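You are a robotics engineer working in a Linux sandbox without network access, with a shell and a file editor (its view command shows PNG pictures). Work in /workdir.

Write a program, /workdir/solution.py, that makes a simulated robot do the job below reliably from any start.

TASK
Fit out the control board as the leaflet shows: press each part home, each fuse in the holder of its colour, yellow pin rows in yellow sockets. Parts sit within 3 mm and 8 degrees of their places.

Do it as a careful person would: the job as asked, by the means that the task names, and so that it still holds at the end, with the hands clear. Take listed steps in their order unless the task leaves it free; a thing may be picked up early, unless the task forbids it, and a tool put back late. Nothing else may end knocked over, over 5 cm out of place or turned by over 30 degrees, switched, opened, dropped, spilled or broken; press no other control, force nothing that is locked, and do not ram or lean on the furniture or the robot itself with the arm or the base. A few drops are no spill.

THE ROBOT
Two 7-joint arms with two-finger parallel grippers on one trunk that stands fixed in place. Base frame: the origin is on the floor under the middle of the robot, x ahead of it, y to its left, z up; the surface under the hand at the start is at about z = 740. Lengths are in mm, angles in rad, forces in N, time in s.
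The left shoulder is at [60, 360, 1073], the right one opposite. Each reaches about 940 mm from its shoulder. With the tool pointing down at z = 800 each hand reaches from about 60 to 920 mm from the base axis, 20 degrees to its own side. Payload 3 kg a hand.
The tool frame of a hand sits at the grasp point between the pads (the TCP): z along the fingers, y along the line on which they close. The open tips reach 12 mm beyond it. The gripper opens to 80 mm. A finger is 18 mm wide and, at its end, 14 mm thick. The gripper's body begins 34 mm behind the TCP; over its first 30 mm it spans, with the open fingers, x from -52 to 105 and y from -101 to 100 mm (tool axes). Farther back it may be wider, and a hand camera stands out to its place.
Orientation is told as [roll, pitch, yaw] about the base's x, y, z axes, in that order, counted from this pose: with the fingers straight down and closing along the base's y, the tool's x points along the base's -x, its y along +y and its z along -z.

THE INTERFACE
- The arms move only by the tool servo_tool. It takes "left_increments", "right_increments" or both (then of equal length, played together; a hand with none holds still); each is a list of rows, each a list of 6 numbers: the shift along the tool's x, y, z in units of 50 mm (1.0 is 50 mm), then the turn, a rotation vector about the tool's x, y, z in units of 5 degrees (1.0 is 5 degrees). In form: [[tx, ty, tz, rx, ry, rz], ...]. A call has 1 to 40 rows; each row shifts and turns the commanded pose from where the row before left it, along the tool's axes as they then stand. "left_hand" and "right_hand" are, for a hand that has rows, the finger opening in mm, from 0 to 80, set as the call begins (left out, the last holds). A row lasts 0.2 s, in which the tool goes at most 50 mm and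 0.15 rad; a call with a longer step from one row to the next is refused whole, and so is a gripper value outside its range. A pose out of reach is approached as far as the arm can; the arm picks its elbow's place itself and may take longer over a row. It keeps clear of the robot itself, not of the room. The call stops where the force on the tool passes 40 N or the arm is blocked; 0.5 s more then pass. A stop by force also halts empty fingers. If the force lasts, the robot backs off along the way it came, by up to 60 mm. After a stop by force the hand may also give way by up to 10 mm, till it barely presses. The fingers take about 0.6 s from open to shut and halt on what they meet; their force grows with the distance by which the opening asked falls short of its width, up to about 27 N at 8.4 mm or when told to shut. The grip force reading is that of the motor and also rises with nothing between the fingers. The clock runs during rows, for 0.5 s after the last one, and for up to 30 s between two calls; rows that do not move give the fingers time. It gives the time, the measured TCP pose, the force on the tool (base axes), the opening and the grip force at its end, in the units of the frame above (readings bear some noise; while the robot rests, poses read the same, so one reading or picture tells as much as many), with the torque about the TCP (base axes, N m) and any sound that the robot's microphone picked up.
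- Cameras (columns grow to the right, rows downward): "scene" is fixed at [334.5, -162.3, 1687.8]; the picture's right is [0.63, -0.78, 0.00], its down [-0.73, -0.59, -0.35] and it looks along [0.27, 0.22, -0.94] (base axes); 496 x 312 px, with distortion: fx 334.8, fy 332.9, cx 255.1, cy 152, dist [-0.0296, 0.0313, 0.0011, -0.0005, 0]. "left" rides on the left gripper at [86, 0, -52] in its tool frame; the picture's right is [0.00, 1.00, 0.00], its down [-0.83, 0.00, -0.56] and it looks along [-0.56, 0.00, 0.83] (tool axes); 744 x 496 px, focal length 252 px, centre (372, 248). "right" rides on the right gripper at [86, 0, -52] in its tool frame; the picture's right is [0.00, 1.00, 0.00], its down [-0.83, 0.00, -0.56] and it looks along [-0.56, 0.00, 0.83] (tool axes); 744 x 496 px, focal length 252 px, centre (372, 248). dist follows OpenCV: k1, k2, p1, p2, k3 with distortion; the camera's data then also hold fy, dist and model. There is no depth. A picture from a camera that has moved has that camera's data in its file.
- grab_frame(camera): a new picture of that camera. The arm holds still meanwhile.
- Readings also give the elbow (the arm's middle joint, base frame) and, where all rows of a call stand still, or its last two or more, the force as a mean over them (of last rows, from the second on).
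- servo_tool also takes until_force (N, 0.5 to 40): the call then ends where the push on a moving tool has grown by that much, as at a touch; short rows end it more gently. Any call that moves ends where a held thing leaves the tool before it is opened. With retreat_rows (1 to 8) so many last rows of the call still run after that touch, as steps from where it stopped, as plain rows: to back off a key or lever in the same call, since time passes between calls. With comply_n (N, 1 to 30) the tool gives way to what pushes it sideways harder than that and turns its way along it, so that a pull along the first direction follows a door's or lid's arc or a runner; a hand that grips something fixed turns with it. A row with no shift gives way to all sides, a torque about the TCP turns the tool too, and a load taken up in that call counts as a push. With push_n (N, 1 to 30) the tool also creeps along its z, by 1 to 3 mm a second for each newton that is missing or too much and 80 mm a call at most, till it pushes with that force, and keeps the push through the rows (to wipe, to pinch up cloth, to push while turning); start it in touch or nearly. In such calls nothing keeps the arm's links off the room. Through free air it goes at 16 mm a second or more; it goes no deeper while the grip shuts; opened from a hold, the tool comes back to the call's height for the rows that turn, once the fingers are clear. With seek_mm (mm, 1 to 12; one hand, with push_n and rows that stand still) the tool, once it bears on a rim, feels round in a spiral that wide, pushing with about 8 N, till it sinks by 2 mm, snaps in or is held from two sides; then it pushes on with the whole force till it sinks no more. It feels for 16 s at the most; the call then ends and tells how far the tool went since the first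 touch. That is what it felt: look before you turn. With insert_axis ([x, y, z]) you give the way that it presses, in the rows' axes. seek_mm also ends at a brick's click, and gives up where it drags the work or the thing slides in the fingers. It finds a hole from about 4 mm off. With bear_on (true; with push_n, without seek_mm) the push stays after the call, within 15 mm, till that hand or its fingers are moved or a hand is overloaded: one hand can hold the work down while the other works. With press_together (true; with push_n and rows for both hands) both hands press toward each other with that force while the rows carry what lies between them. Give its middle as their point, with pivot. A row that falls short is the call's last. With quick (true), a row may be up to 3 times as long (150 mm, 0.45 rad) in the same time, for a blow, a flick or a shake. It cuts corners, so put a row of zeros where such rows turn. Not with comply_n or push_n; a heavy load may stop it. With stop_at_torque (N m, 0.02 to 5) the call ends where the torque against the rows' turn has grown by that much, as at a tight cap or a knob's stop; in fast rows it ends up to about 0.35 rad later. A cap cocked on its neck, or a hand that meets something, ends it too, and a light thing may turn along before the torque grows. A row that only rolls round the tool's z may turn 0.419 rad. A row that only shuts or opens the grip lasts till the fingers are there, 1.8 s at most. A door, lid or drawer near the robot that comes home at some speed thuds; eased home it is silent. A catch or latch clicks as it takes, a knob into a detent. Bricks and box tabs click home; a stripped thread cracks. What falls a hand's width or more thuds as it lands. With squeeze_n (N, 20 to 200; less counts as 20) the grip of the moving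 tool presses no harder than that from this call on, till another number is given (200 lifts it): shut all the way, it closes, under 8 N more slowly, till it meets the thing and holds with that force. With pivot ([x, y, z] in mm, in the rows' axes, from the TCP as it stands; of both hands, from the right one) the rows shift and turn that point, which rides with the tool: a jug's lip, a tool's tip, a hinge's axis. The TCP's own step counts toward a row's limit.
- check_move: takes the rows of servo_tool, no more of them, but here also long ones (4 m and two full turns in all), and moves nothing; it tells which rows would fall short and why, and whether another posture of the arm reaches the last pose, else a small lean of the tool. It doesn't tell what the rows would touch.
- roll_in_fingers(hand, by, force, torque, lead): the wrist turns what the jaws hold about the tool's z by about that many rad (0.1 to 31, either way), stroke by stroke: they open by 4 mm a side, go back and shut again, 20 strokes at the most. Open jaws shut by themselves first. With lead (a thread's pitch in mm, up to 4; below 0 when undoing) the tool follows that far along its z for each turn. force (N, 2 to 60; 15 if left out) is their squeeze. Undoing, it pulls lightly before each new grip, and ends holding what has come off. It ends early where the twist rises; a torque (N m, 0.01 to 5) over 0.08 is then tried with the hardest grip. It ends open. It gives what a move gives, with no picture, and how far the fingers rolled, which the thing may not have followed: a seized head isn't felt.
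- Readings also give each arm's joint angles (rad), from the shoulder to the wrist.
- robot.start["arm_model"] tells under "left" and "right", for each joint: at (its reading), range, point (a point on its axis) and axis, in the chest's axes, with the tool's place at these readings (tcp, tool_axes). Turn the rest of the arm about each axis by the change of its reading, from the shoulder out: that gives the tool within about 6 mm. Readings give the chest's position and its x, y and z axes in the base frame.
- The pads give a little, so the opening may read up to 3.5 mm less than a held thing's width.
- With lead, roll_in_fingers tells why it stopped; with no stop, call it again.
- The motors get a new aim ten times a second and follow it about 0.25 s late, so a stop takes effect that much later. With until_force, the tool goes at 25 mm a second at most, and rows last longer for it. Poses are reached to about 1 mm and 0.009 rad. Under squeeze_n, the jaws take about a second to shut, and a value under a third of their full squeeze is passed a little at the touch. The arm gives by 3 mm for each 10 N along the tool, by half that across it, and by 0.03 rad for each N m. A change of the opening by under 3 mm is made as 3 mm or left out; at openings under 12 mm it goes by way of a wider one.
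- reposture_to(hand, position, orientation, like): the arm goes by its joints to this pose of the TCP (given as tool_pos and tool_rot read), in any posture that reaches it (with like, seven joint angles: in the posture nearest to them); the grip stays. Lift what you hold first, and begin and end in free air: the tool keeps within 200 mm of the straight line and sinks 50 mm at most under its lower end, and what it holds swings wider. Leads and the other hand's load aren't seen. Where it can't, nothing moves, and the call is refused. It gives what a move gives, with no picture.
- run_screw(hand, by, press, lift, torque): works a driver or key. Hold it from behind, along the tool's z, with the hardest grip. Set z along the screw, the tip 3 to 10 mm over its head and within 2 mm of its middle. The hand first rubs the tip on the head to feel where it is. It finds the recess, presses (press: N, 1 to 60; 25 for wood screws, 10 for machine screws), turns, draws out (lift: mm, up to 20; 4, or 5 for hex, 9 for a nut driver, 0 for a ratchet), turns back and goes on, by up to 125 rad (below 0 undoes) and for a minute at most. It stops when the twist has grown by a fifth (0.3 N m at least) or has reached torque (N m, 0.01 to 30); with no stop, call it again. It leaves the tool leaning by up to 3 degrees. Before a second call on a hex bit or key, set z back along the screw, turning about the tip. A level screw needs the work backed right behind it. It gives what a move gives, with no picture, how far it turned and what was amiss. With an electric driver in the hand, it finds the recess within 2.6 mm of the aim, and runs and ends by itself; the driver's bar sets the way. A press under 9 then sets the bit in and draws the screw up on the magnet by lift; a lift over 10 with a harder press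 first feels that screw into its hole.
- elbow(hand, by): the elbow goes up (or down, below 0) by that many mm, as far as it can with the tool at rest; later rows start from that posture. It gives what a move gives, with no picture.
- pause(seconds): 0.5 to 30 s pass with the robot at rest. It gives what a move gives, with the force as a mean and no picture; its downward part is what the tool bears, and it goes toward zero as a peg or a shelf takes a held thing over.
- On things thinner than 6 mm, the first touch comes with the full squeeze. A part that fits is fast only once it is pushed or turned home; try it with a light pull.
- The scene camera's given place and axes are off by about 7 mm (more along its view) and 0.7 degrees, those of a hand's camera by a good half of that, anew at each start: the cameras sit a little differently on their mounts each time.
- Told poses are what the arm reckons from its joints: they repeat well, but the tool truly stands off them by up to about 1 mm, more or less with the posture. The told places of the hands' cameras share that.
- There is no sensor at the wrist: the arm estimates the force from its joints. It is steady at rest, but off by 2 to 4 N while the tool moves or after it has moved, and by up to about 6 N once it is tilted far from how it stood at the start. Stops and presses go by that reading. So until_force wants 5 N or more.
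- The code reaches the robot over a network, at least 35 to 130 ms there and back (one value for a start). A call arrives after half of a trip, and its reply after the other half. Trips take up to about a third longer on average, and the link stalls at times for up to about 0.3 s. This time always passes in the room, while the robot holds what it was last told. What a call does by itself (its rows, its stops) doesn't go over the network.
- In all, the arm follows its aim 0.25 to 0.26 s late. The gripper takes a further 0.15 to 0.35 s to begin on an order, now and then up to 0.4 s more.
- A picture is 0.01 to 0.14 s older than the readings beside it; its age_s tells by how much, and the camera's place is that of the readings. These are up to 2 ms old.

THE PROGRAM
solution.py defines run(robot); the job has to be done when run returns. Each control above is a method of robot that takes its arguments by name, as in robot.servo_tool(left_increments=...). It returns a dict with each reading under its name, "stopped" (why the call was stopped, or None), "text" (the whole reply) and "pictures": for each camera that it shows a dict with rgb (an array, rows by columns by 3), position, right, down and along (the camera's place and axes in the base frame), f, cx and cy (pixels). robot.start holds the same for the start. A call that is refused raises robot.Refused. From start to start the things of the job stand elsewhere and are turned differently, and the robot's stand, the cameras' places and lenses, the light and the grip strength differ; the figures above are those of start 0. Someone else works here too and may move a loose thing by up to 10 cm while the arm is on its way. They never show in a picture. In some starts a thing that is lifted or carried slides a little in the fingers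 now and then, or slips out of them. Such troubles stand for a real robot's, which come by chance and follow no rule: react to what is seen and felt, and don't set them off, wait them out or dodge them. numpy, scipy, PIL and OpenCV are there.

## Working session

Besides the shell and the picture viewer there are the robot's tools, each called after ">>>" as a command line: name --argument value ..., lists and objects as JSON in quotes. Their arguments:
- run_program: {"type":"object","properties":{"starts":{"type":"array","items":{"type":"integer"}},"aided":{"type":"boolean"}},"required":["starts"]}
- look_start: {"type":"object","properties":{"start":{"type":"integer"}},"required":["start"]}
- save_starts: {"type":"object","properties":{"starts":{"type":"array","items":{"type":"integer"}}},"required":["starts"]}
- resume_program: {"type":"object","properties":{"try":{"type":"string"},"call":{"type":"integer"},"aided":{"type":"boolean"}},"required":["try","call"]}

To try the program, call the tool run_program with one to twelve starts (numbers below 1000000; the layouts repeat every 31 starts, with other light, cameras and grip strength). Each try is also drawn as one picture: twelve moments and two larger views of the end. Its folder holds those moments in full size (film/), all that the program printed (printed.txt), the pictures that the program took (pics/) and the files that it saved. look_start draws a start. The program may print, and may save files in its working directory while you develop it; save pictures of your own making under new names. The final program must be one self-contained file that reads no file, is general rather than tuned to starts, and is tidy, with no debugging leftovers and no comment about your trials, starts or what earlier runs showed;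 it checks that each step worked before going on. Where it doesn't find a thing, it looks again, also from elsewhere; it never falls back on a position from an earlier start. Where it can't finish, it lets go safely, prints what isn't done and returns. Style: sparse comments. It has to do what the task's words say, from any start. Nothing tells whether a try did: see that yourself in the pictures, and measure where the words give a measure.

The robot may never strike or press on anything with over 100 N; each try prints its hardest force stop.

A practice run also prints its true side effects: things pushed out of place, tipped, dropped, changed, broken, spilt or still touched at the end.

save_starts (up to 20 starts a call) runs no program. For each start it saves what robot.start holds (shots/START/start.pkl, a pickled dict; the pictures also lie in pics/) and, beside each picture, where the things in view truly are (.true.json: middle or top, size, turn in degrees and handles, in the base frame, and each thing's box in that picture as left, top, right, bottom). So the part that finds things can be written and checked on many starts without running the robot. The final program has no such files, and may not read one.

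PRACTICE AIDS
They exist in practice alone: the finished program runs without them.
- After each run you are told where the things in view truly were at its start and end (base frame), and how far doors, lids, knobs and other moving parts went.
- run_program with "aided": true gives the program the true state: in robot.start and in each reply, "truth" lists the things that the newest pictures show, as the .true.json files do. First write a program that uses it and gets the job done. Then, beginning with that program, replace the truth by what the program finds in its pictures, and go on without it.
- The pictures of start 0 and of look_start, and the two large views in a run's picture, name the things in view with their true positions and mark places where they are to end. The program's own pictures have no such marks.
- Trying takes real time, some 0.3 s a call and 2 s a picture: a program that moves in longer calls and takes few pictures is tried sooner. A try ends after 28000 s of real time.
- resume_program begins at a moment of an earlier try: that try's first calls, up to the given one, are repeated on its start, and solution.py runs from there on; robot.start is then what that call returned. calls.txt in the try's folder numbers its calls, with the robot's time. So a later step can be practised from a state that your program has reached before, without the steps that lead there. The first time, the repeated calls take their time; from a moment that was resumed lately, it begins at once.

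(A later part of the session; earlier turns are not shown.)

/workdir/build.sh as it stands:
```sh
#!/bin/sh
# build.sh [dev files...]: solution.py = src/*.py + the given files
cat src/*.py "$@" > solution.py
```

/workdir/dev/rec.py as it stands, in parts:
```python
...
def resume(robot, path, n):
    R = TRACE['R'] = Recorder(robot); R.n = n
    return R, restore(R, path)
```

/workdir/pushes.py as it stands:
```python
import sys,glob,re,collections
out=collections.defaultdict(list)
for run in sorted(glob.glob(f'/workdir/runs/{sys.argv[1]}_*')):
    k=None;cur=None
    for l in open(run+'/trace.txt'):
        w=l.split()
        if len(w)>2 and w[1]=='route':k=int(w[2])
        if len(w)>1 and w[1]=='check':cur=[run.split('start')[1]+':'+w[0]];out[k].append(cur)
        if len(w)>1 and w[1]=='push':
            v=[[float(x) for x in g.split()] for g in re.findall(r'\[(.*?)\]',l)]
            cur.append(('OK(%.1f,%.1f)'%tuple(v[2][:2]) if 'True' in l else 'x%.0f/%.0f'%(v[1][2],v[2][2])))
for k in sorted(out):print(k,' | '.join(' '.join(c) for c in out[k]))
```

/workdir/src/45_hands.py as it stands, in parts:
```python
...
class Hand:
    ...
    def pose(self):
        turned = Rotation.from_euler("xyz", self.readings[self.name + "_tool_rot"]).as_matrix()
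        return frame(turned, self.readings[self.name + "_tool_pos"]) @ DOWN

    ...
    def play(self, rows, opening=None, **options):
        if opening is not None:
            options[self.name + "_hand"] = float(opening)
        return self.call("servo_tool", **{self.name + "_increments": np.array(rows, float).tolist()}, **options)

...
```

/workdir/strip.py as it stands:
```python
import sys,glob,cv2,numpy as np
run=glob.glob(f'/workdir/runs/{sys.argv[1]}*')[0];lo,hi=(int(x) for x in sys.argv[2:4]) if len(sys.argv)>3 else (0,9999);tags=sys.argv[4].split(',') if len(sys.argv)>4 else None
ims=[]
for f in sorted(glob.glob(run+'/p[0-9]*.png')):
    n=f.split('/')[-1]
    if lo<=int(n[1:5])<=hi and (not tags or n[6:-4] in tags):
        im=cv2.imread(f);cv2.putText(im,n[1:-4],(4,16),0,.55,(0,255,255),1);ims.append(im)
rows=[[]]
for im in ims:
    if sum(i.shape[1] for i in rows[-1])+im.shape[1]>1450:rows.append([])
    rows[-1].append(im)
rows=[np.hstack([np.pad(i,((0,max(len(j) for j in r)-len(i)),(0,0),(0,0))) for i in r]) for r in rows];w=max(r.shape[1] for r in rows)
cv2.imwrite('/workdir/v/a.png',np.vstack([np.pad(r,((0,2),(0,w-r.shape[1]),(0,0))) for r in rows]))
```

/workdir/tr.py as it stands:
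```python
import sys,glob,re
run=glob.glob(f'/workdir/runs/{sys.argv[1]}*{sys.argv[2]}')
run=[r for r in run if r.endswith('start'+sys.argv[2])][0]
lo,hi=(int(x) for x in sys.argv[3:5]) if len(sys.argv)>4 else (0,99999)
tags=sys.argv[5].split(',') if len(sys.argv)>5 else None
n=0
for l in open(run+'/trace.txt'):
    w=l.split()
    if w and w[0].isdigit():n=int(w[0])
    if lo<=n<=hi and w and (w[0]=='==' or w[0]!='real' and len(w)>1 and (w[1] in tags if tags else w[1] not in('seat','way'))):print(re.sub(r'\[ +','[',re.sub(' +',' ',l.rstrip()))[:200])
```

```bash
cd /workdir && sed -i 's#^run=glob.glob(f./workdir/runs/{sys.argv\[1\]}\*.)\[0\]#a,_,s=sys.argv[1].partition(":");run=glob.glob(f"/workdir/runs/{a}_start{s or chr(42)}")[0]#' strip.py && head -2 strip.py | tail -1 | cut -c1-120; python3 tr.py 032 7 572 660; python3 tr.py 032 5 530 600;  python3 tr.py 032 5 665 735; cat > pics.py <<'E'
import sys,glob,cv2,numpy as np
# pics.py RUN start:lo[-hi][:tags] ...
ims=[]
for a in sys.argv[2:]:
    s,r,*tags=a.split(':');lo,hi=(list(map(int,r.split('-')))*2)[:2] if '-' not in r else map(int,r.split('-'))
    for f in sorted(glob.glob(f'/workdir/runs/{sys.argv[1]}_start{s}/p[0-9]*.png')):
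        n=f.split('/')[-1]
        if lo<=int(n[1:5])<=hi and (not tags or n[6:-4] in tags[0].split(',')):
            im=cv2.imread(f);im=cv2.resize(im,None,fx=.8,fy=.8,interpolation=cv2.INTER_AREA);cv2.putText(im,s+':'+n[1:-4],(4,14),0,.5,(0,255,255),1);ims.append(im)
rows=[[]]
for im in ims:
    if sum(i.shape[1] for i in rows[-1])+im.shape[1]>1450:rows.append([])
    rows[-1].append(im)
rows=[np.hstack([np.pad(i,((0,max(len(j) for j in r)-len(i)),(0,0),(0,0))) for i in r]) for r in rows];w=max(r.shape[1] for r in rows)
cv2.imwrite('/workdir/v/a.png',np.vstack([np.pad(r,((0,2),(0,w-r.shape[1]),(0,0))) for r in rows]))
E
python3 pics.py 032 7:600-630:gauge,check,risen 5:555-585:gauge,check,risen 5:705-725:gauge,check
```

```text
a,_,s=sys.argv[1].partition(":");run=glob.glob(f"/workdir/runs/{a}_start{s or chr(42)}")[0];lo,hi=(int(x) for x in sys.a
573 route 6 blue fuse 16.32 right [698. -224. 742.] 90.0 True
580 hover [-0.34 -0.45 -0.15] 0.54 0.67 | true [5. -0.2 4.8] -4.6
582 down [0. 0.02 -0.19 -0.55 0.37 0.6 ] 2.5 [-0.9 0.3 1.6]
583 grip 18.2 18.5
591 loose 0.18 -0.0
591 gauge right [0.6 -0.48 1.23] [0.27 29.25 1.77] 0.18 | true [7.2 1.1 1.2] -88.1
598 spot [-0.11 0.16 -0.27] 0.09 grasp [0.8 0. 21.22] [-0.26 0. -0.97] 4.94 5.0 5.84 | true [7.1 0.1 1.2] 42.3
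601 taken [0.22 -0.17 -0. -0.17 -0.1 0.26] 3.1 [0.2 -1.2 -0.9] [-0.7 0.4 0. ]
609 loose 0.16 0.14
609 gauge left [-0.12 -0.17 0.16] [0.3 1.35 0.17] 0.14 | true [-3.9 -0. 6.6] -1.6
614 check [-0.12 0.17 -0.18] [0.32 0.26 0.26] 0.15 | true [-3.5 -0.5 5.8] 177.4
614 board [-0.04 0.21 -0.02 0.52 -0.95 0.29] 0.2 0.74
622 push (0, 0) [-0.16 0.31 10.2 ] [-0.18 0.3 0.21] [-0.29 -0.11 -0.29] [2.8 -4.6 28.5] False 3.1
623 eased [0.62 1.89 -0.4 ] [1.7 -2. 0.3]
626 risen -0.1 [-0.11 0.18 0.06 0.29 -0.08 -0.07]
633 gauge left [0.1 0.06 -0.14] [0.52 1.91 0. ] 0.16 | true [-3.5 0.3 7.2] -4.9
638 check [-0.25 0.2 -0.27] [0.56 0.2 0.34] 0.21 | true [-3.2 0.1 6.2] 177.7
638 board [-0.02 0.19 -0. 0.42 -0.27 0.1 ] 0.13 0.69
644 push (0, 0) [0.11 -0.1 9.74] [0.18 -0.5 0.44] [0. -0.73 -0.06] [3.1 -2.9 29.1] False 3.1
645 eased [1.21 2.23 -0.28] [2.3 -0.2 -0.9]
648 risen -0.06 [-0.15 0.27 -0.02 0.3 0. -0.01]
655 loose 0.12 0.12
655 gauge left [-0.1 0.05 -0.4 ] [0.07 1.1 -0.14] 0.12 | true [-3.6 -0.3 6.8] -6.5
660 check [-0.02 0.19 -0.06] [0.45 0.14 0.3 ] 0.26 | true [-3. -0.3 6.5] 177.7
660 board [-0.07 0.2 -0.04 0.18 0.03 0.05] 0.07 0.67
532 route 7 relay 10.95 right [632. -208. 762.] 90.0 True
538 hover [1.37 -0.87 0.03] 0.65 0.46 | true [8. -0.3 5.5] 0.4
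540 down [0.05 -0.16 0.03 -0.13 0.65 0.15] 0.0 [0.3 -1.9 -1.7]
541 grip 22.0 22.63
549 loose 0.09 -0.02
549 gauge right [0.01 -1.05 -1.57] [-2.66 -11.45 -0.25] 0.09 | true [10.4 1.3 2.1] -101.3
556 spot [0.63 0.15 -0.31] 0.03 grasp [0. 0. 29.13] [0. 0. -1.] 22.63 5.0 5.72 | true [10.9 0.7 2.2] 21.8
559 taken [0.05 -0.11 -0.16 0.24 0.45 -0.43] 22.4 [2. 0.9 -1. ] [1.5 -1.9 -0.3]
566 loose 0.22 0.03
566 gauge left [-2.2 0.31 -0.82] [-0. 12.78 1.95] 0.22 | true [-4.3 -0.3 8.9] 1.5
571 check [-0.43 -0.14 0.23] [-0.56 0.52 0.59] 0.46 | true [-5.8 -0.4 8.5] 177.0
571 board [-0.01 0.14 0.23 -0.2 -0.19 -0.33] 0.02 0.37
575 push (0, 0) [0.11 -0.15 11.81] [0.34 0.35 0.91] [0.62 0.39 0.43] [-0.6 -1.2 30. ] False 22.2
576 eased [-1.48 -2.06 0.81] [-1.4 0.7 1.4]
579 risen 0.14 [-0.1 0.23 0.09 -0.11 -0.23 -0.09]
586 gauge left [0.37 -0.12 -0.45] [0.81 0.62 -0.27] 0.18 | true [-3.5 -0.4 8.4] 1.7
591 check [-0.47 -0.34 0.19] [-0.4 1.24 0.28] 0.41 | true [-4.4 -0.2 8.6] 176.6
591 board [-0.13 0.21 0.13 -0.15 -0.23 -0.19] -0.01 0.37
599 push (0, 0) [0.13 -0.1 11.13] [-0.43 0.13 0.83] [-0.14 -0.07 0.56] [1. -3.3 27.6] False 22.0
600 eased [-0.94 -2.91 0.39] [-1.3 -0.8 1.2]
668 push (0, 0) [-0.28 0.17 12.33] [0.12 -0.03 1.05] [0.31 -0.04 0.7 ] [3.6 -3. 27.3] False 22.2
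669 eased [-0.59 -1.95 0.79] [0.2 0.4 -0.6]
672 risen 0.32 [-0.19 0.35 -0.05 -0.15 -0.15 -0.04]
673 TROUBLE the part does not go in
675 laid [-0.36 -0.16 -3.96] 0.0
686 route 7 relay 9.84 right [450. 9. 756.] 180.0 True
691 hover [-0.01 -0.19 -0.13] 0.41 0.49 | true [-0.3 0.2 -0.4] 0.3
693 down [-0.07 -0.27 -0.25 0.6 -0.29 0.19] 0.0 [1.6 -1.5 -0.5]
694 grip 14.4 15.37
702 gauge right [0.37 0.18 -0.65] [-0.16 -0.59 0.51] 0.28 | true [-0.4 0. 0.2] 0.0
709 spot [-0.25 0.23 0.32] 0.48 grasp [0. -0. 28.13] [0. -0. -1.] 15.37 5.0 5.45 | true [-0.6 0.1 0.2] 0.4
712 taken [0.13 0.01 -0.12 -0.42 0.19 0.12] 14.4 [1.6 1.4 0.6] [1. -1.3 -4.8]
719 gauge left [-0.25 -0.01 0.58] [-0.25 0.33 0.84] 0.28 | true [-0.4 0.4 -0.3] -1.0
724 check [0.21 0.01 0.39] [0.4 0.32 0.05] 0.1 | true [-0.4 0. 0.8] -0.7
724 board [-0.06 0.06 0.08 0.33 0.34 -0. ] 0.1 0.49
730 push (0, 0) [-0.21 -0.09 12.04] [-0.31 0.02 7.14] [-0.25 -0.04 1.04] [-0.7 -2.4 27. ] True 14.4
== 7 relay True [([-0.3, 0.1, 1.8], -89.0, 1)] ck 732
733 route 8 display 5.73 right [660. -106. 761.] 0.0 True
```

View /workdir/v/a.png

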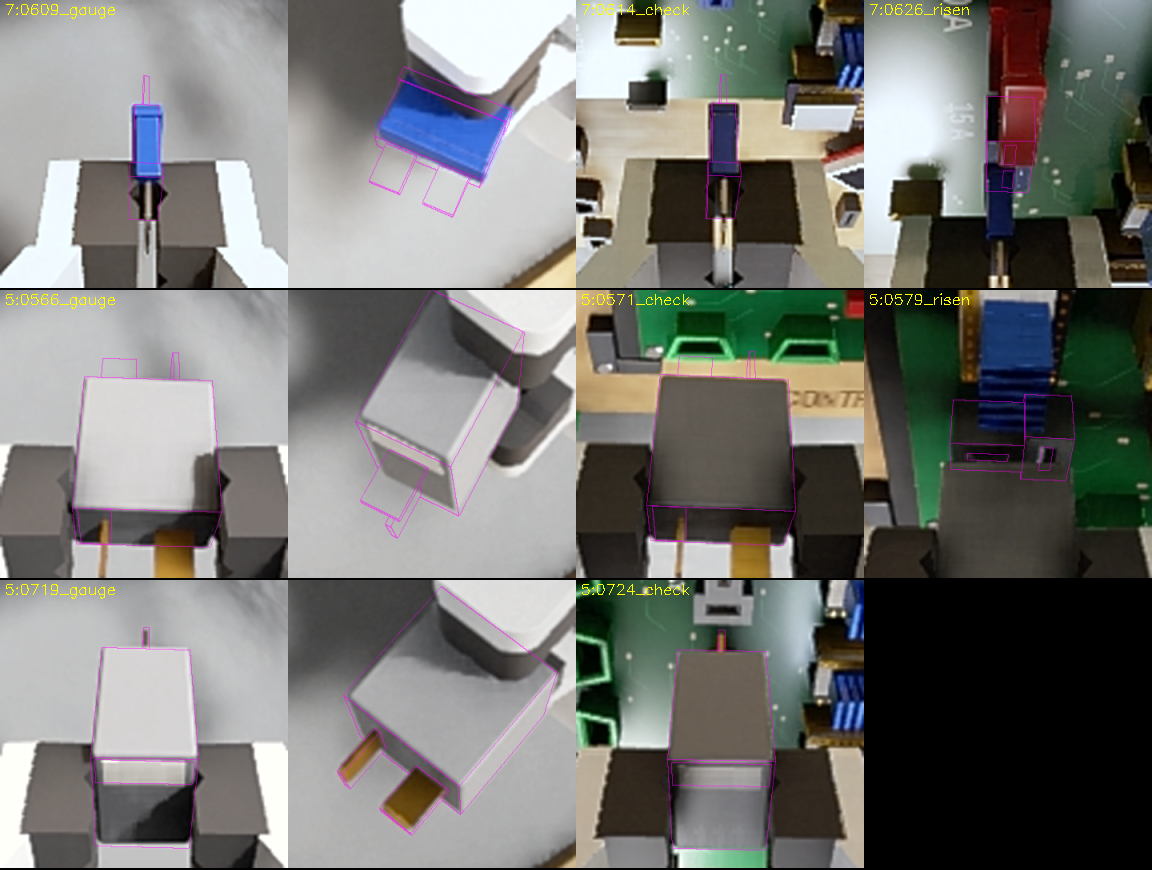

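```bash
cd /workdir && python3 tr.py 032 0 402 462 | cut -c1-170; python3 tr.py 032 14 565 612| cut -c1-170; python3 tr.py 032 0 640 694 | cut -c1-170; python3 tr.py 032 3 615 660 | cut -c1-170; python3 tr.py 032 0 1913 1950 | cut -c1-170; python3 pics.py 032 0:430-460:gauge,check,risen 14:575-602:gauge,check,risen  0:665-695:gauge,check,risen 3:630-652:gauge,check,seat,risen 0:1925-1946:gauge,check,risen 
```

```text
402 route 4 radio 12.78 left [683. 392. 746.] 180.0 True
406 hover [1.1 1.63 0.22] 0.65 0.76 | true [-1.8 -0.2 0. ] 0.5
408 down [-0.23 0.27 0.06 -0.7 -0.86 1.24] 2.5 [-1.8 -2.4 2.4]
409 grip 20.0 20.54
417 gauge left [-0.04 0.37 -1.55] [0.47 1.08 -0.12] 0.38 | true [-0.1 0.4 -0.8] 1.0
423 spot [0.02 -0.04 -0.26] 0.47 grasp [-0. 0. 14.5] [0. 0. -1.] 25.9 5.0 6.41 | true [0.4 0.4 -0.8] 1.3
426 taken [-0.16 -0.11 -0.22 -0.51 -0.35 0.56] 24.8 [-3.6 1.2 0.9] [-1.6 -0.9 -2.3]
434 gauge right [-0.13 0.02 0.46] [0.36 -0.84 0.49] 0.41 | true [0. 0.3 1. ] 0.8
439 check [0.04 -0. 0.15] [-0.22 0.56 -0.08] 0.4 | true [-0.4 -0.2 1.2] 1.5
439 board [0.02 -0.16 -0.09 -0.01 0.42 -0.68] 0.08 0.23
449 push (0, 0) [-0.44 -0.39 8.95] [0.25 0.61 6.34] [0.47 -1.38 -3.66] [3.2 1.5 31. ] False 24.3
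450 eased [1.23 -2.55 -3.86] [3.1 2.4 1.2]
453 risen -0.56 [0.09 -0.19 -0.58 0.73 -1.22 -0.8 ]
460 loose 0.39 -0.02
460 gauge right [-0.13 -0.45 -7.4 ] [13.98 -0.76 -0.71] 0.39 | true [-0.2 0.5 0.6] 0.6
460 TROUBLE the other hand cannot take the part
567 spot [-0.44 -0.21 0.6 ] 0.18 grasp [-12. 0. 14.5] [0. 0. -1.] 25.9 5.0 10.97 | true [-0.2 -0.4 0.2] 0.8
570 taken [0.21 0.08 -0.01 -0.08 -0.4 0.49] 24.8 [0. 1.8 0. ] [2.9 -1.3 -0.8]
579 gauge left [-0.29 0.2 0.22] [0.49 0.05 -0.27] 0.36 | true [-0.7 -0.2 0.7] 0.3
584 check [-0.39 -0.04 -0.73] [0.29 -0.07 -0.11] 0.39 | true [-0.3 0. -0.5] 0.6
584 board [-0.17 0.15 -0.17 0.38 0.23 0.53] -0.02 0.73
590 push (0, 0) [-0.14 -0.28 7.73] [-0.1 0.56 4.96] [-0.99 -0.51 -1.98] [4.1 -4.2 29.4] False 24.8
591 eased [-1.37 -0.98 -1.95] [2.1 -2.4 1. ]
594 risen -0.02 [-0.43 0.25 -0.26 -0.37 -0.84 0.46]
601 loose 0.24 0.24
601 gauge left [-0.1 0.13 -3.02] [-1.69 -2.67 -0.02] 0.24 | true [-0.7 -0.7 1.3] 0.1
606 check [-0.3 -0.18 -0.84] [0.14 -0.58 -0.31] 0.27 | true [-1.1 0.3 -0. ] 1.4
606 board [-0.34 -0.36 -0.56 3.11 -1.39 3.23] -0.42 0.27
610 push (0, 0) [-0.24 0.17 9.38] [-0.32 0.58 7.81] [-0.7 0.12 2.97] [3.1 -1.7 29. ] True 24.8
== 4 radio True [([-0.6, -0.0, 8.3], -90.0, 6)] ck 612
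643 hover [0.74 -0.43 -0.05] 0.73 0.66 | true [-3.8 -0.1 -4.6] -4.4
645 down [0.02 -0.1 -0.19 -0.62 -0.06 0.9 ] 2.5 [0.4 -2.4 1.1]
646 grip 18.1 18.5
653 loose 0.27 0.27
653 gauge right [-0.51 0.31 1.07] [1.05 -5.35 0.15] 0.27 | true [-4.6 0.2 -4.9] 90.1
660 spot [0.51 -0.16 -0.48] 0.09 grasp [-0. 4. 18.8] [0. 0. -1.] 18.88 5.0 8.8 | true [-3.6 -0.1 -4.6] 120.0
663 taken [0.21 0.1 -0.3 0.41 -0.67 -0.39] 17.6 [-1.2 -1.2 -2.3] [-0.4 -0.2 -1.5]
671 loose 0.1 0.06
671 gauge left [-0.03 0.15 1.29] [-0.09 -17.46 1.76] 0.1 | true [-3.8 0.6 4.8] 46.6
676 check [0.29 0.13 0.46] [0.12 -0.54 -0.06] 0.14 | true [-4.1 0.1 5.5] 171.3
676 board [-0.07 -0.11 0.29 4.93 1.11 2.79] -0.35 -0.02
682 push (0, 0) [0.1 0.28 9.94] [-0.09 0.07 6.54] [0.75 -0.7 -2.88] [4. -1.4 29.8] False 18.4
683 eased [2.16 3.76 -8.96] [-0.3 -1. -0.8]
686 risen 0.23 [-1.89 -2.62 -1.92 -0.94 -0.35 1.13]
693 loose 0.06 0.01
693 gauge left [1.6 -0.29 -7.87] [3.94 10.41 0.78] 0.06 | true [-4.5 1.1 5.5] 30.4
693 TROUBLE the other hand cannot take the part
618 gauge right [-0.61 0.25 0.17] [-0.01 -2.5 -0.42] 0.33 | true [-0.6 -0.8 -0.5] 0.3
625 spot [0.22 0.01 0.04] 0.34 grasp [-2.57 0. 23.25] [0.5 0. -0.87] 4.94 2.5 11.68 | true [-0.3 0.4 -1.2] -1.3
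628 taken [-0.03 -0.06 0. 0.13 0.42 0.09] 4.0 [1.5 -1.4 0.1] [1.9 -0.9 -0.5]
635 gauge left [1.06 0.33 1.16] [-0.25 -0.04 -0.05] 0.39 | true [-0.7 -0.7 -0.1] -0.4
640 check [0.12 0.02 0.16] [-0.34 0.16 -0.13] 0.31 | true [0. 0. 1.] 0.8
640 board [-0.06 0.16 -0.21 0.61 -0.62 -0.49] 0.0 0.51
649 push (0, 0) [-0.87 0.44 9.38] [0.04 0.29 5.3 ] [-1.77 0.21 -1.28] [4.7 -4.2 29.6] False 4.0
650 eased [-1.82 -0.1 -1.3 ] [4.6 -1. 1.1]
653 risen 0.06 [-1.12 0.43 0.02 0.15 -1.16 0.09]
655 !! reposture_to stopped (left hand): the held thing left the tool; the commanded pose is now the measured one []
655 TROUBLE the blue fuse is no longer at [681. 3. 827.]
1913 route 8 display 10.33 left [639. 199. 762.] 42.18 True
1918 hover [2.07 0.22 -0.41] 0.65 0.63 | true [-0.7 -0.8 0.4] 1.0
1920 down [0.04 0.07 -0.21 -0.03 -0.27 0.56] 0.0 [-1.1 -1.6 0.1]
1921 grip 36.2 36.89
1928 gauge left [-0.48 0.48 0.36] [-0.18 -3.4 -0.48] 0.96 | true [-0.4 0.2 -0.3] -0.2
1933 check [-0.56 0.19 0.41] [-0.49 -0.27 -0.36] 1.27 | true [-1. -0.4 -0.1] 1.2
1933 board [0.03 -0.1 0.29 0.03 -0.68 0.48] 0.07 0.3
1942 push (0, 0) [-0.38 -0.11 8.19] [-0.49 0.29 4.49] [-0.37 -1.5 -1.31] [3.3 -4.6 30.9] False 36.2
1943 eased [-0.49 -1.51 -1.21] [-0.1 -4.8 1.2]
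1946 risen 2.17 [-0.73 -0.57 0.66 -0.39 -0.38 1.37]
```

View /workdir/v/a.png

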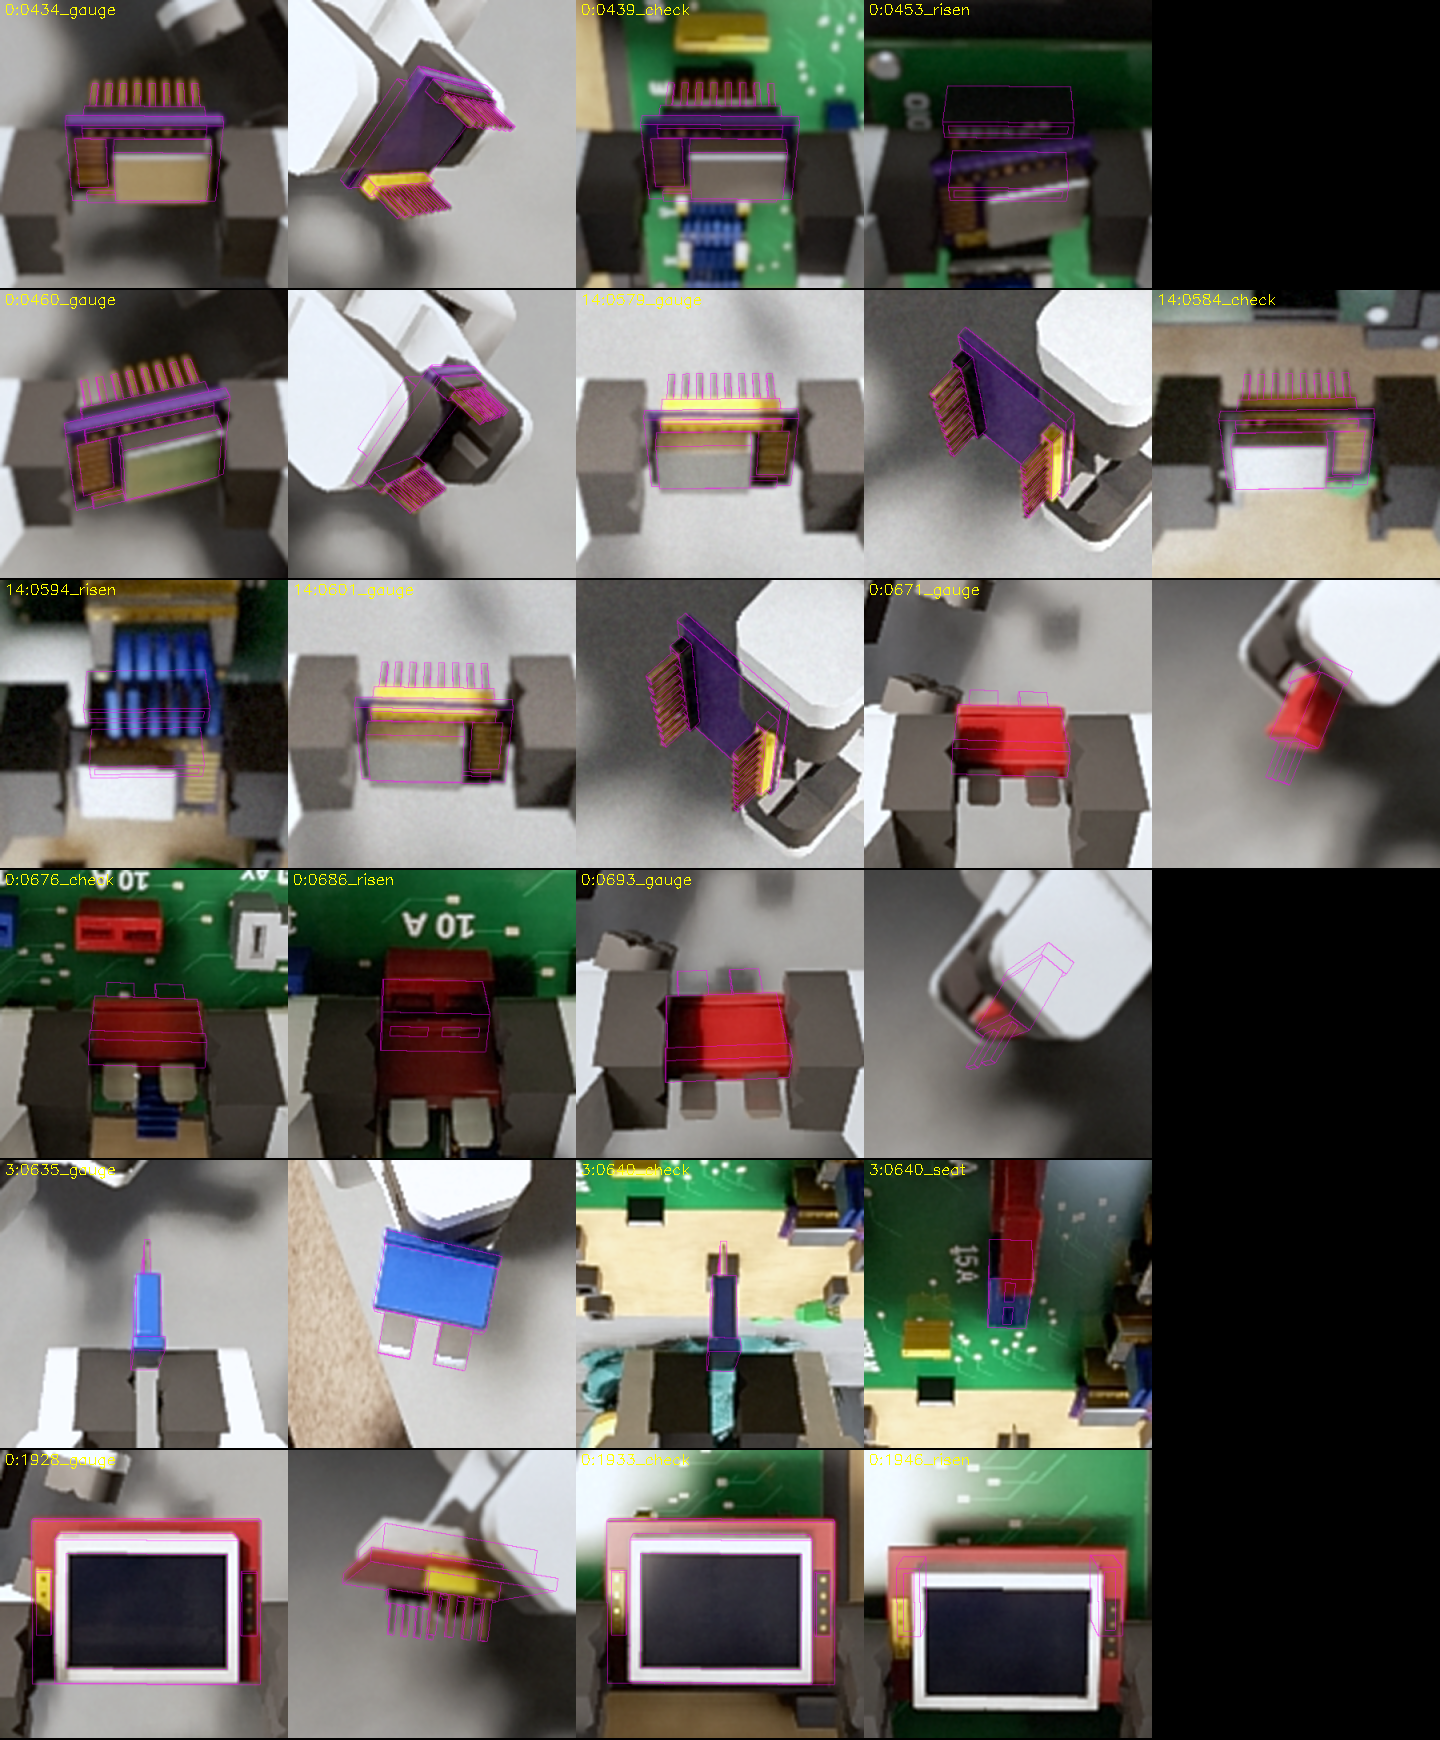

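```bash
cd /workdir
grep -A3 "^## 2\(5[6-9]\|6[0-4]\) " runs/031_start2/log.txt | grep "##\|tool_pos" | cut -c1-150; sed -n '/^## 591 /,/^## 596 /p' runs/032_start14/log.txt | grep "##\|left_tool_pos\|left_contact" | cut -c1-140
cat > dev/x10.py <<'E'
def run(robot):
    R,b=resume(robot,'/workdir/runs/030_start2/ck215.pkl',262);h=b.hands[1]
    h.aim=h.pose;P=h.pose
    def tr():
        t=R.grab_frame(camera='right')['truth'];return [(x['name'][:9],x['centre'],x['tilt']) for x in t if x['name']=='control board' or x['name']=='stepper driver' and abs(x['centre'][1]-70)<9]
    def st(dz):
        h.play([np.r_[np.array([0,0,dz])@h.pose[:3,:3]/50,0,0,0],np.zeros(6),np.zeros(6)]);print(dz,(h.pose-P)[:3,3],h.readings['right_mean force'],h.snapped,end=' ')
    for i in range(14):
        st(-.8);print()
        if (h.pose-P)[2,3]<-6.3:break
    print(tr())
    for i in range(12):
        st(1.2);print(tr() if i>2 else '')
E
./build.sh dev/rec.py dev/x10.py
```

```text
## 256 grab_frame {'camera': 'right'}
## 257 servo_tool {'right_increments': ([-4.69, 0.37, 22.43, 0.22, -0.01, 0.3], 1)}
left_tool_pos: [420.4, 340.0, 970.3]
## 258 servo_tool {'right_increments': ([-0.99, -0.18, 3.87, -0.11, -0.08, 0.07], 1)}
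left_tool_pos: [420.5, 340.0, 970.3]
## 259 servo_tool {'right_increments': ([0.57, -0.15, -1.89, -0.11, -0.08, 0.07], 1)}
left_tool_pos: [420.5, 340.0, 970.3]
## 260 servo_tool {'right_increments': ([-0.59, -0.03, 1.8, 0.02, 0.1, -0.03], 1)}
left_tool_pos: [420.5, 340.0, 970.3]
## 261 servo_tool {'right_increments': ([0.27, -0.14, -2.0, 0.03, 0.1, -0.07], 1)}
left_tool_pos: [420.5, 340.0, 970.3]
## 262 servo_tool {'right_increments': ([-0.43, 0.0, 2.02, 0.03, 0.1, -0.07], 1)}
left_tool_pos: [420.4, 340.0, 970.3]
## 263 servo_tool {'right_increments': ([-2.48, -0.24, 9.36, 0.08, -0.08, -0.03], 1), 'until_force': 6.0}
left_tool_pos: [420.5, 340.0, 970.3]
## 264 servo_tool {'right_increments': ([0.0, 0.0, 0.0, 0.0, 0.0, 0.0], 6), 'push_n': 30.0, 'insert_axis': [-0.4, 0.1, 0.91], 'comply_n': 3}
left_tool_pos: [420.0, 340.0, 970.5]
## 591 servo_tool {'left_increments': ([0.0, 0.0, 0.0, 0.0, 0.0, 0.0], 6), 'push_n': 1, 'insert_axis': [0.12, -0.19, 0.97], 'comply_n': 3}
left_tool_pos: [683.9, 12.8, 786.6]
left_contact_force: [2.1, -2.4, 1.0]
## 592 servo_tool {'left_increments': ([-0.05, 0.02, -4.0, 0.0, -0.0, 0.0], 1)}
left_tool_pos: [683.5, 12.7, 786.8]
left_contact_force: [2.7, -3.4, -5.5]
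## 593 pause {'seconds': 0.5}
left_tool_pos: [683.5, 12.7, 786.8]
left_contact_force: [2.5, -3.2, -5.3]
## 594 grab_frame {'camera': 'left'}
## 595 servo_tool {'left_increments': ([-0.33, 0.25, -33.8, -0.04, -0.04, -0.02], 1)}
left_tool_pos: [682.9, 13.2, 823.7]
left_contact_force: [-1.0, 0.5, -2.3]
## 596 reposture_to {'hand': 'left', 'position': [319.13, -0.06, 899.71], 'orientation': [-0.67, 1.23, 0.63], 'like': [0.21, 0.16, 0.36, 2.6
```

>>> resume_program --try "031_start2" --call 262 --aided true

```text
start 2: the program ran to its end; ended at 488 s after 36 calls; force stops 0; side effects: cb driver4 is still touched; picture: runs/033_start2/film.png
truly, at the start (base frame, mm): stepper driver middle [744.0, 181.0, 761.0], turned -77.0 degrees; stepper driver middle [760.0, 137.0, 761.0], turned 153.0 degrees; stepper driver middle [648.0, 220.0, 761.0], turned 157.0 degrees; stepper driver middle [678.0, 329.0, 747.0], turned -97.0 degrees; radio module middle [754.0, 43.0, 761.0], turned 103.0 degrees; display module middle [763.0, 251.0, 754.0], turned 8.0 degrees; red blade fuse middle [791.0, 89.0, 742.0], turned 74.0 degrees; blue blade fuse middle [653.0, -194.0, 756.0], turned 152.0 degrees; heater relay middle [725.0, -274.0, 748.0], turned -66.0 degrees; terminal plug middle [694.0, -269.0, 752.0], turned -17.0 degrees; terminal plug middle [673.0, -305.0, 746.0], turned -37.0 degrees; terminal plug middle [748.0, -231.0, 760.0], turned 66.0 degrees; teal t-shirt middle [642.0, -483.0, 784.0], its own corners (two of the hem, then the upper outer ends) [[650.0, -577.0, 743.0], [623.0, -473.0, 742.0], [771.0, -564.0, 752.0], [583.0, -552.0, 741.0]], the middle of its top edge [675.0, -373.0, 745.0], 12% lying open; control board middle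 [655.0, 10.0, 765.0], turned -90.0 degrees; control kit board middle [655.0, 10.0, 753.0], turned -90.0 degrees
truly, at the end (base frame, mm): stepper driver middle [744.0, 181.0, 761.0], turned -77.0 degrees; stepper driver middle [760.0, 137.0, 761.0], turned 153.0 degrees; stepper driver middle [648.0, 220.0, 761.0], turned 157.0 degrees; stepper driver middle [687.0, 70.0, 790.0], turned -90.0 degrees; radio module middle [754.0, 43.0, 761.0], turned 103.0 degrees; display module middle [763.0, 251.0, 754.0], turned 8.0 degrees; red blade fuse middle [791.0, 89.0, 742.0], turned 74.0 degrees; blue blade fuse middle [653.0, -194.0, 756.0], turned 152.0 degrees; heater relay middle [725.0, -274.0, 748.0], turned -66.0 degrees; terminal plug middle [694.0, -269.0, 752.0], turned -17.0 degrees; terminal plug middle [673.0, -305.0, 746.0], turned -37.0 degrees; terminal plug middle [748.0, -231.0, 760.0], turned 66.0 degrees; control board middle [655.0, 10.0, 765.0], turned -90.0 degrees; control kit board middle [655.0, 10.0, 753.0], turned -90.0 degrees; controller leaflet middle [937.0, 78.0, 873.0], turned -90.0 degrees
-0.8 [ 0.1  0.  -0.5] [1.06, -1.14, 2.87] False 
-0.8 [ 0.   0.  -0.5] [1.44, -1.04, 3.31] False 
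-0.8 [ 0.   0.2 -1.2] [0.67, -2.12, 4.85] False 
-0.8 [ 0.   0.2 -1.2] [0.65, -2.17, 4.86] False 
-0.8 [ 0.   0.2 -1.4] [0.34, -2.48, 5.74] False 
-0.8 [ 0.3  0.1 -2.2] [0.46, -2.22, 6.51] False 
-0.8 [ 0.3  0.2 -2.2] [-0.13, -2.55, 7.39] False 
-0.8 [ 0.4  0.2 -2.4] [-0.43, -2.94, 8.63] False 
-0.8 [ 0.5  0.2 -2.7] [-1.01, -3.46, 10.28] False 
-0.8 [ 0.6  0.2 -2.7] [-0.95, -3.38, 10.18] False 
-0.8 [ 0.6  0.1 -3. ] [-1.65, -4.05, 11.92] False 
-0.8 [ 0.4  0.1 -3. ] [0.3, -3.47, 13.09] False 
-0.8 [ 0.4  0.1 -3. ] [0.32, -3.47, 13.07] False 
-0.8 [ 0.5  0.1 -3. ] [-2.48, -4.04, 15.25] False 
[('stepper d', [687.0, 70.0, 784.0], 0), ('control b', [655.0, 10.0, 765.0], 0)]
1.2 [ 0.5  0.1 -3. ] [-1.82, -3.48, 13.59] False 
1.2 [ 0.3  0.1 -3.1] [0.6, -2.02, 11.71] False 
1.2 [ 0.4  0.1 -3.1] [1.18, -1.48, 10.1] False 
1.2 [ 0.4  0.1 -3.1] [1.82, -0.92, 8.41] False [('stepper d', [687.0, 70.0, 784.0], 0), ('control b', [655.0, 10.0, 765.0], 0)]
1.2 [ 0.4  0.1 -3.1] [3.16, 0.24, 5.04] False [('stepper d', [687.0, 70.0, 784.0], 0), ('control b', [655.0, 10.0, 765.0], 0)]
1.2 [ 0.4  0.1 -3.1] [3.98, 1.07, 3.49] False [('stepper d', [687.0, 70.0, 784.0], 0), ('control b', [655.0, 10.0, 765.0], 0)]
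1.2 [ 0.4  0.1 -3.1] [2.72, -0.33, 2.18] False [('stepper d', [687.0, 70.0, 784.0], 0), ('control b', [655.0, 10.0, 765.0], 0)]
1.2 [ 0.   0.1 -3.2] [2.9, 0.26, -1.7] False [('stepper d', [687.0, 70.0, 784.0], 0), ('control b', [655.0, 10.0, 765.0], 0)]
1.2 [-0.1  0.   0.2] [1.64, 0.08, -2.01] False [('stepper d', [687.0, 70.0, 787.0], 0), ('control b', [655.0, 10.0, 765.0], 0)]
1.2 [-0.2  0.   1.2] [2.25, 0.0, -0.85] False [('stepper d', [687.0, 70.0, 788.0], 0), ('control b', [655.0, 10.0, 765.0], 0)]
1.2 [-0.1  0.1  2.3] [1.84, 0.74, -1.84] False [('stepper d', [687.0, 70.0, 789.0], 0), ('control b', [655.0, 10.0, 765.0], 0)]
1.2 [-0.4 -0.2  3.5] [1.73, 0.71, -2.08] False [('stepper d', [687.0, 70.0, 790.0], 0), ('control b', [655.0, 10.0, 765.0], 0)]
```

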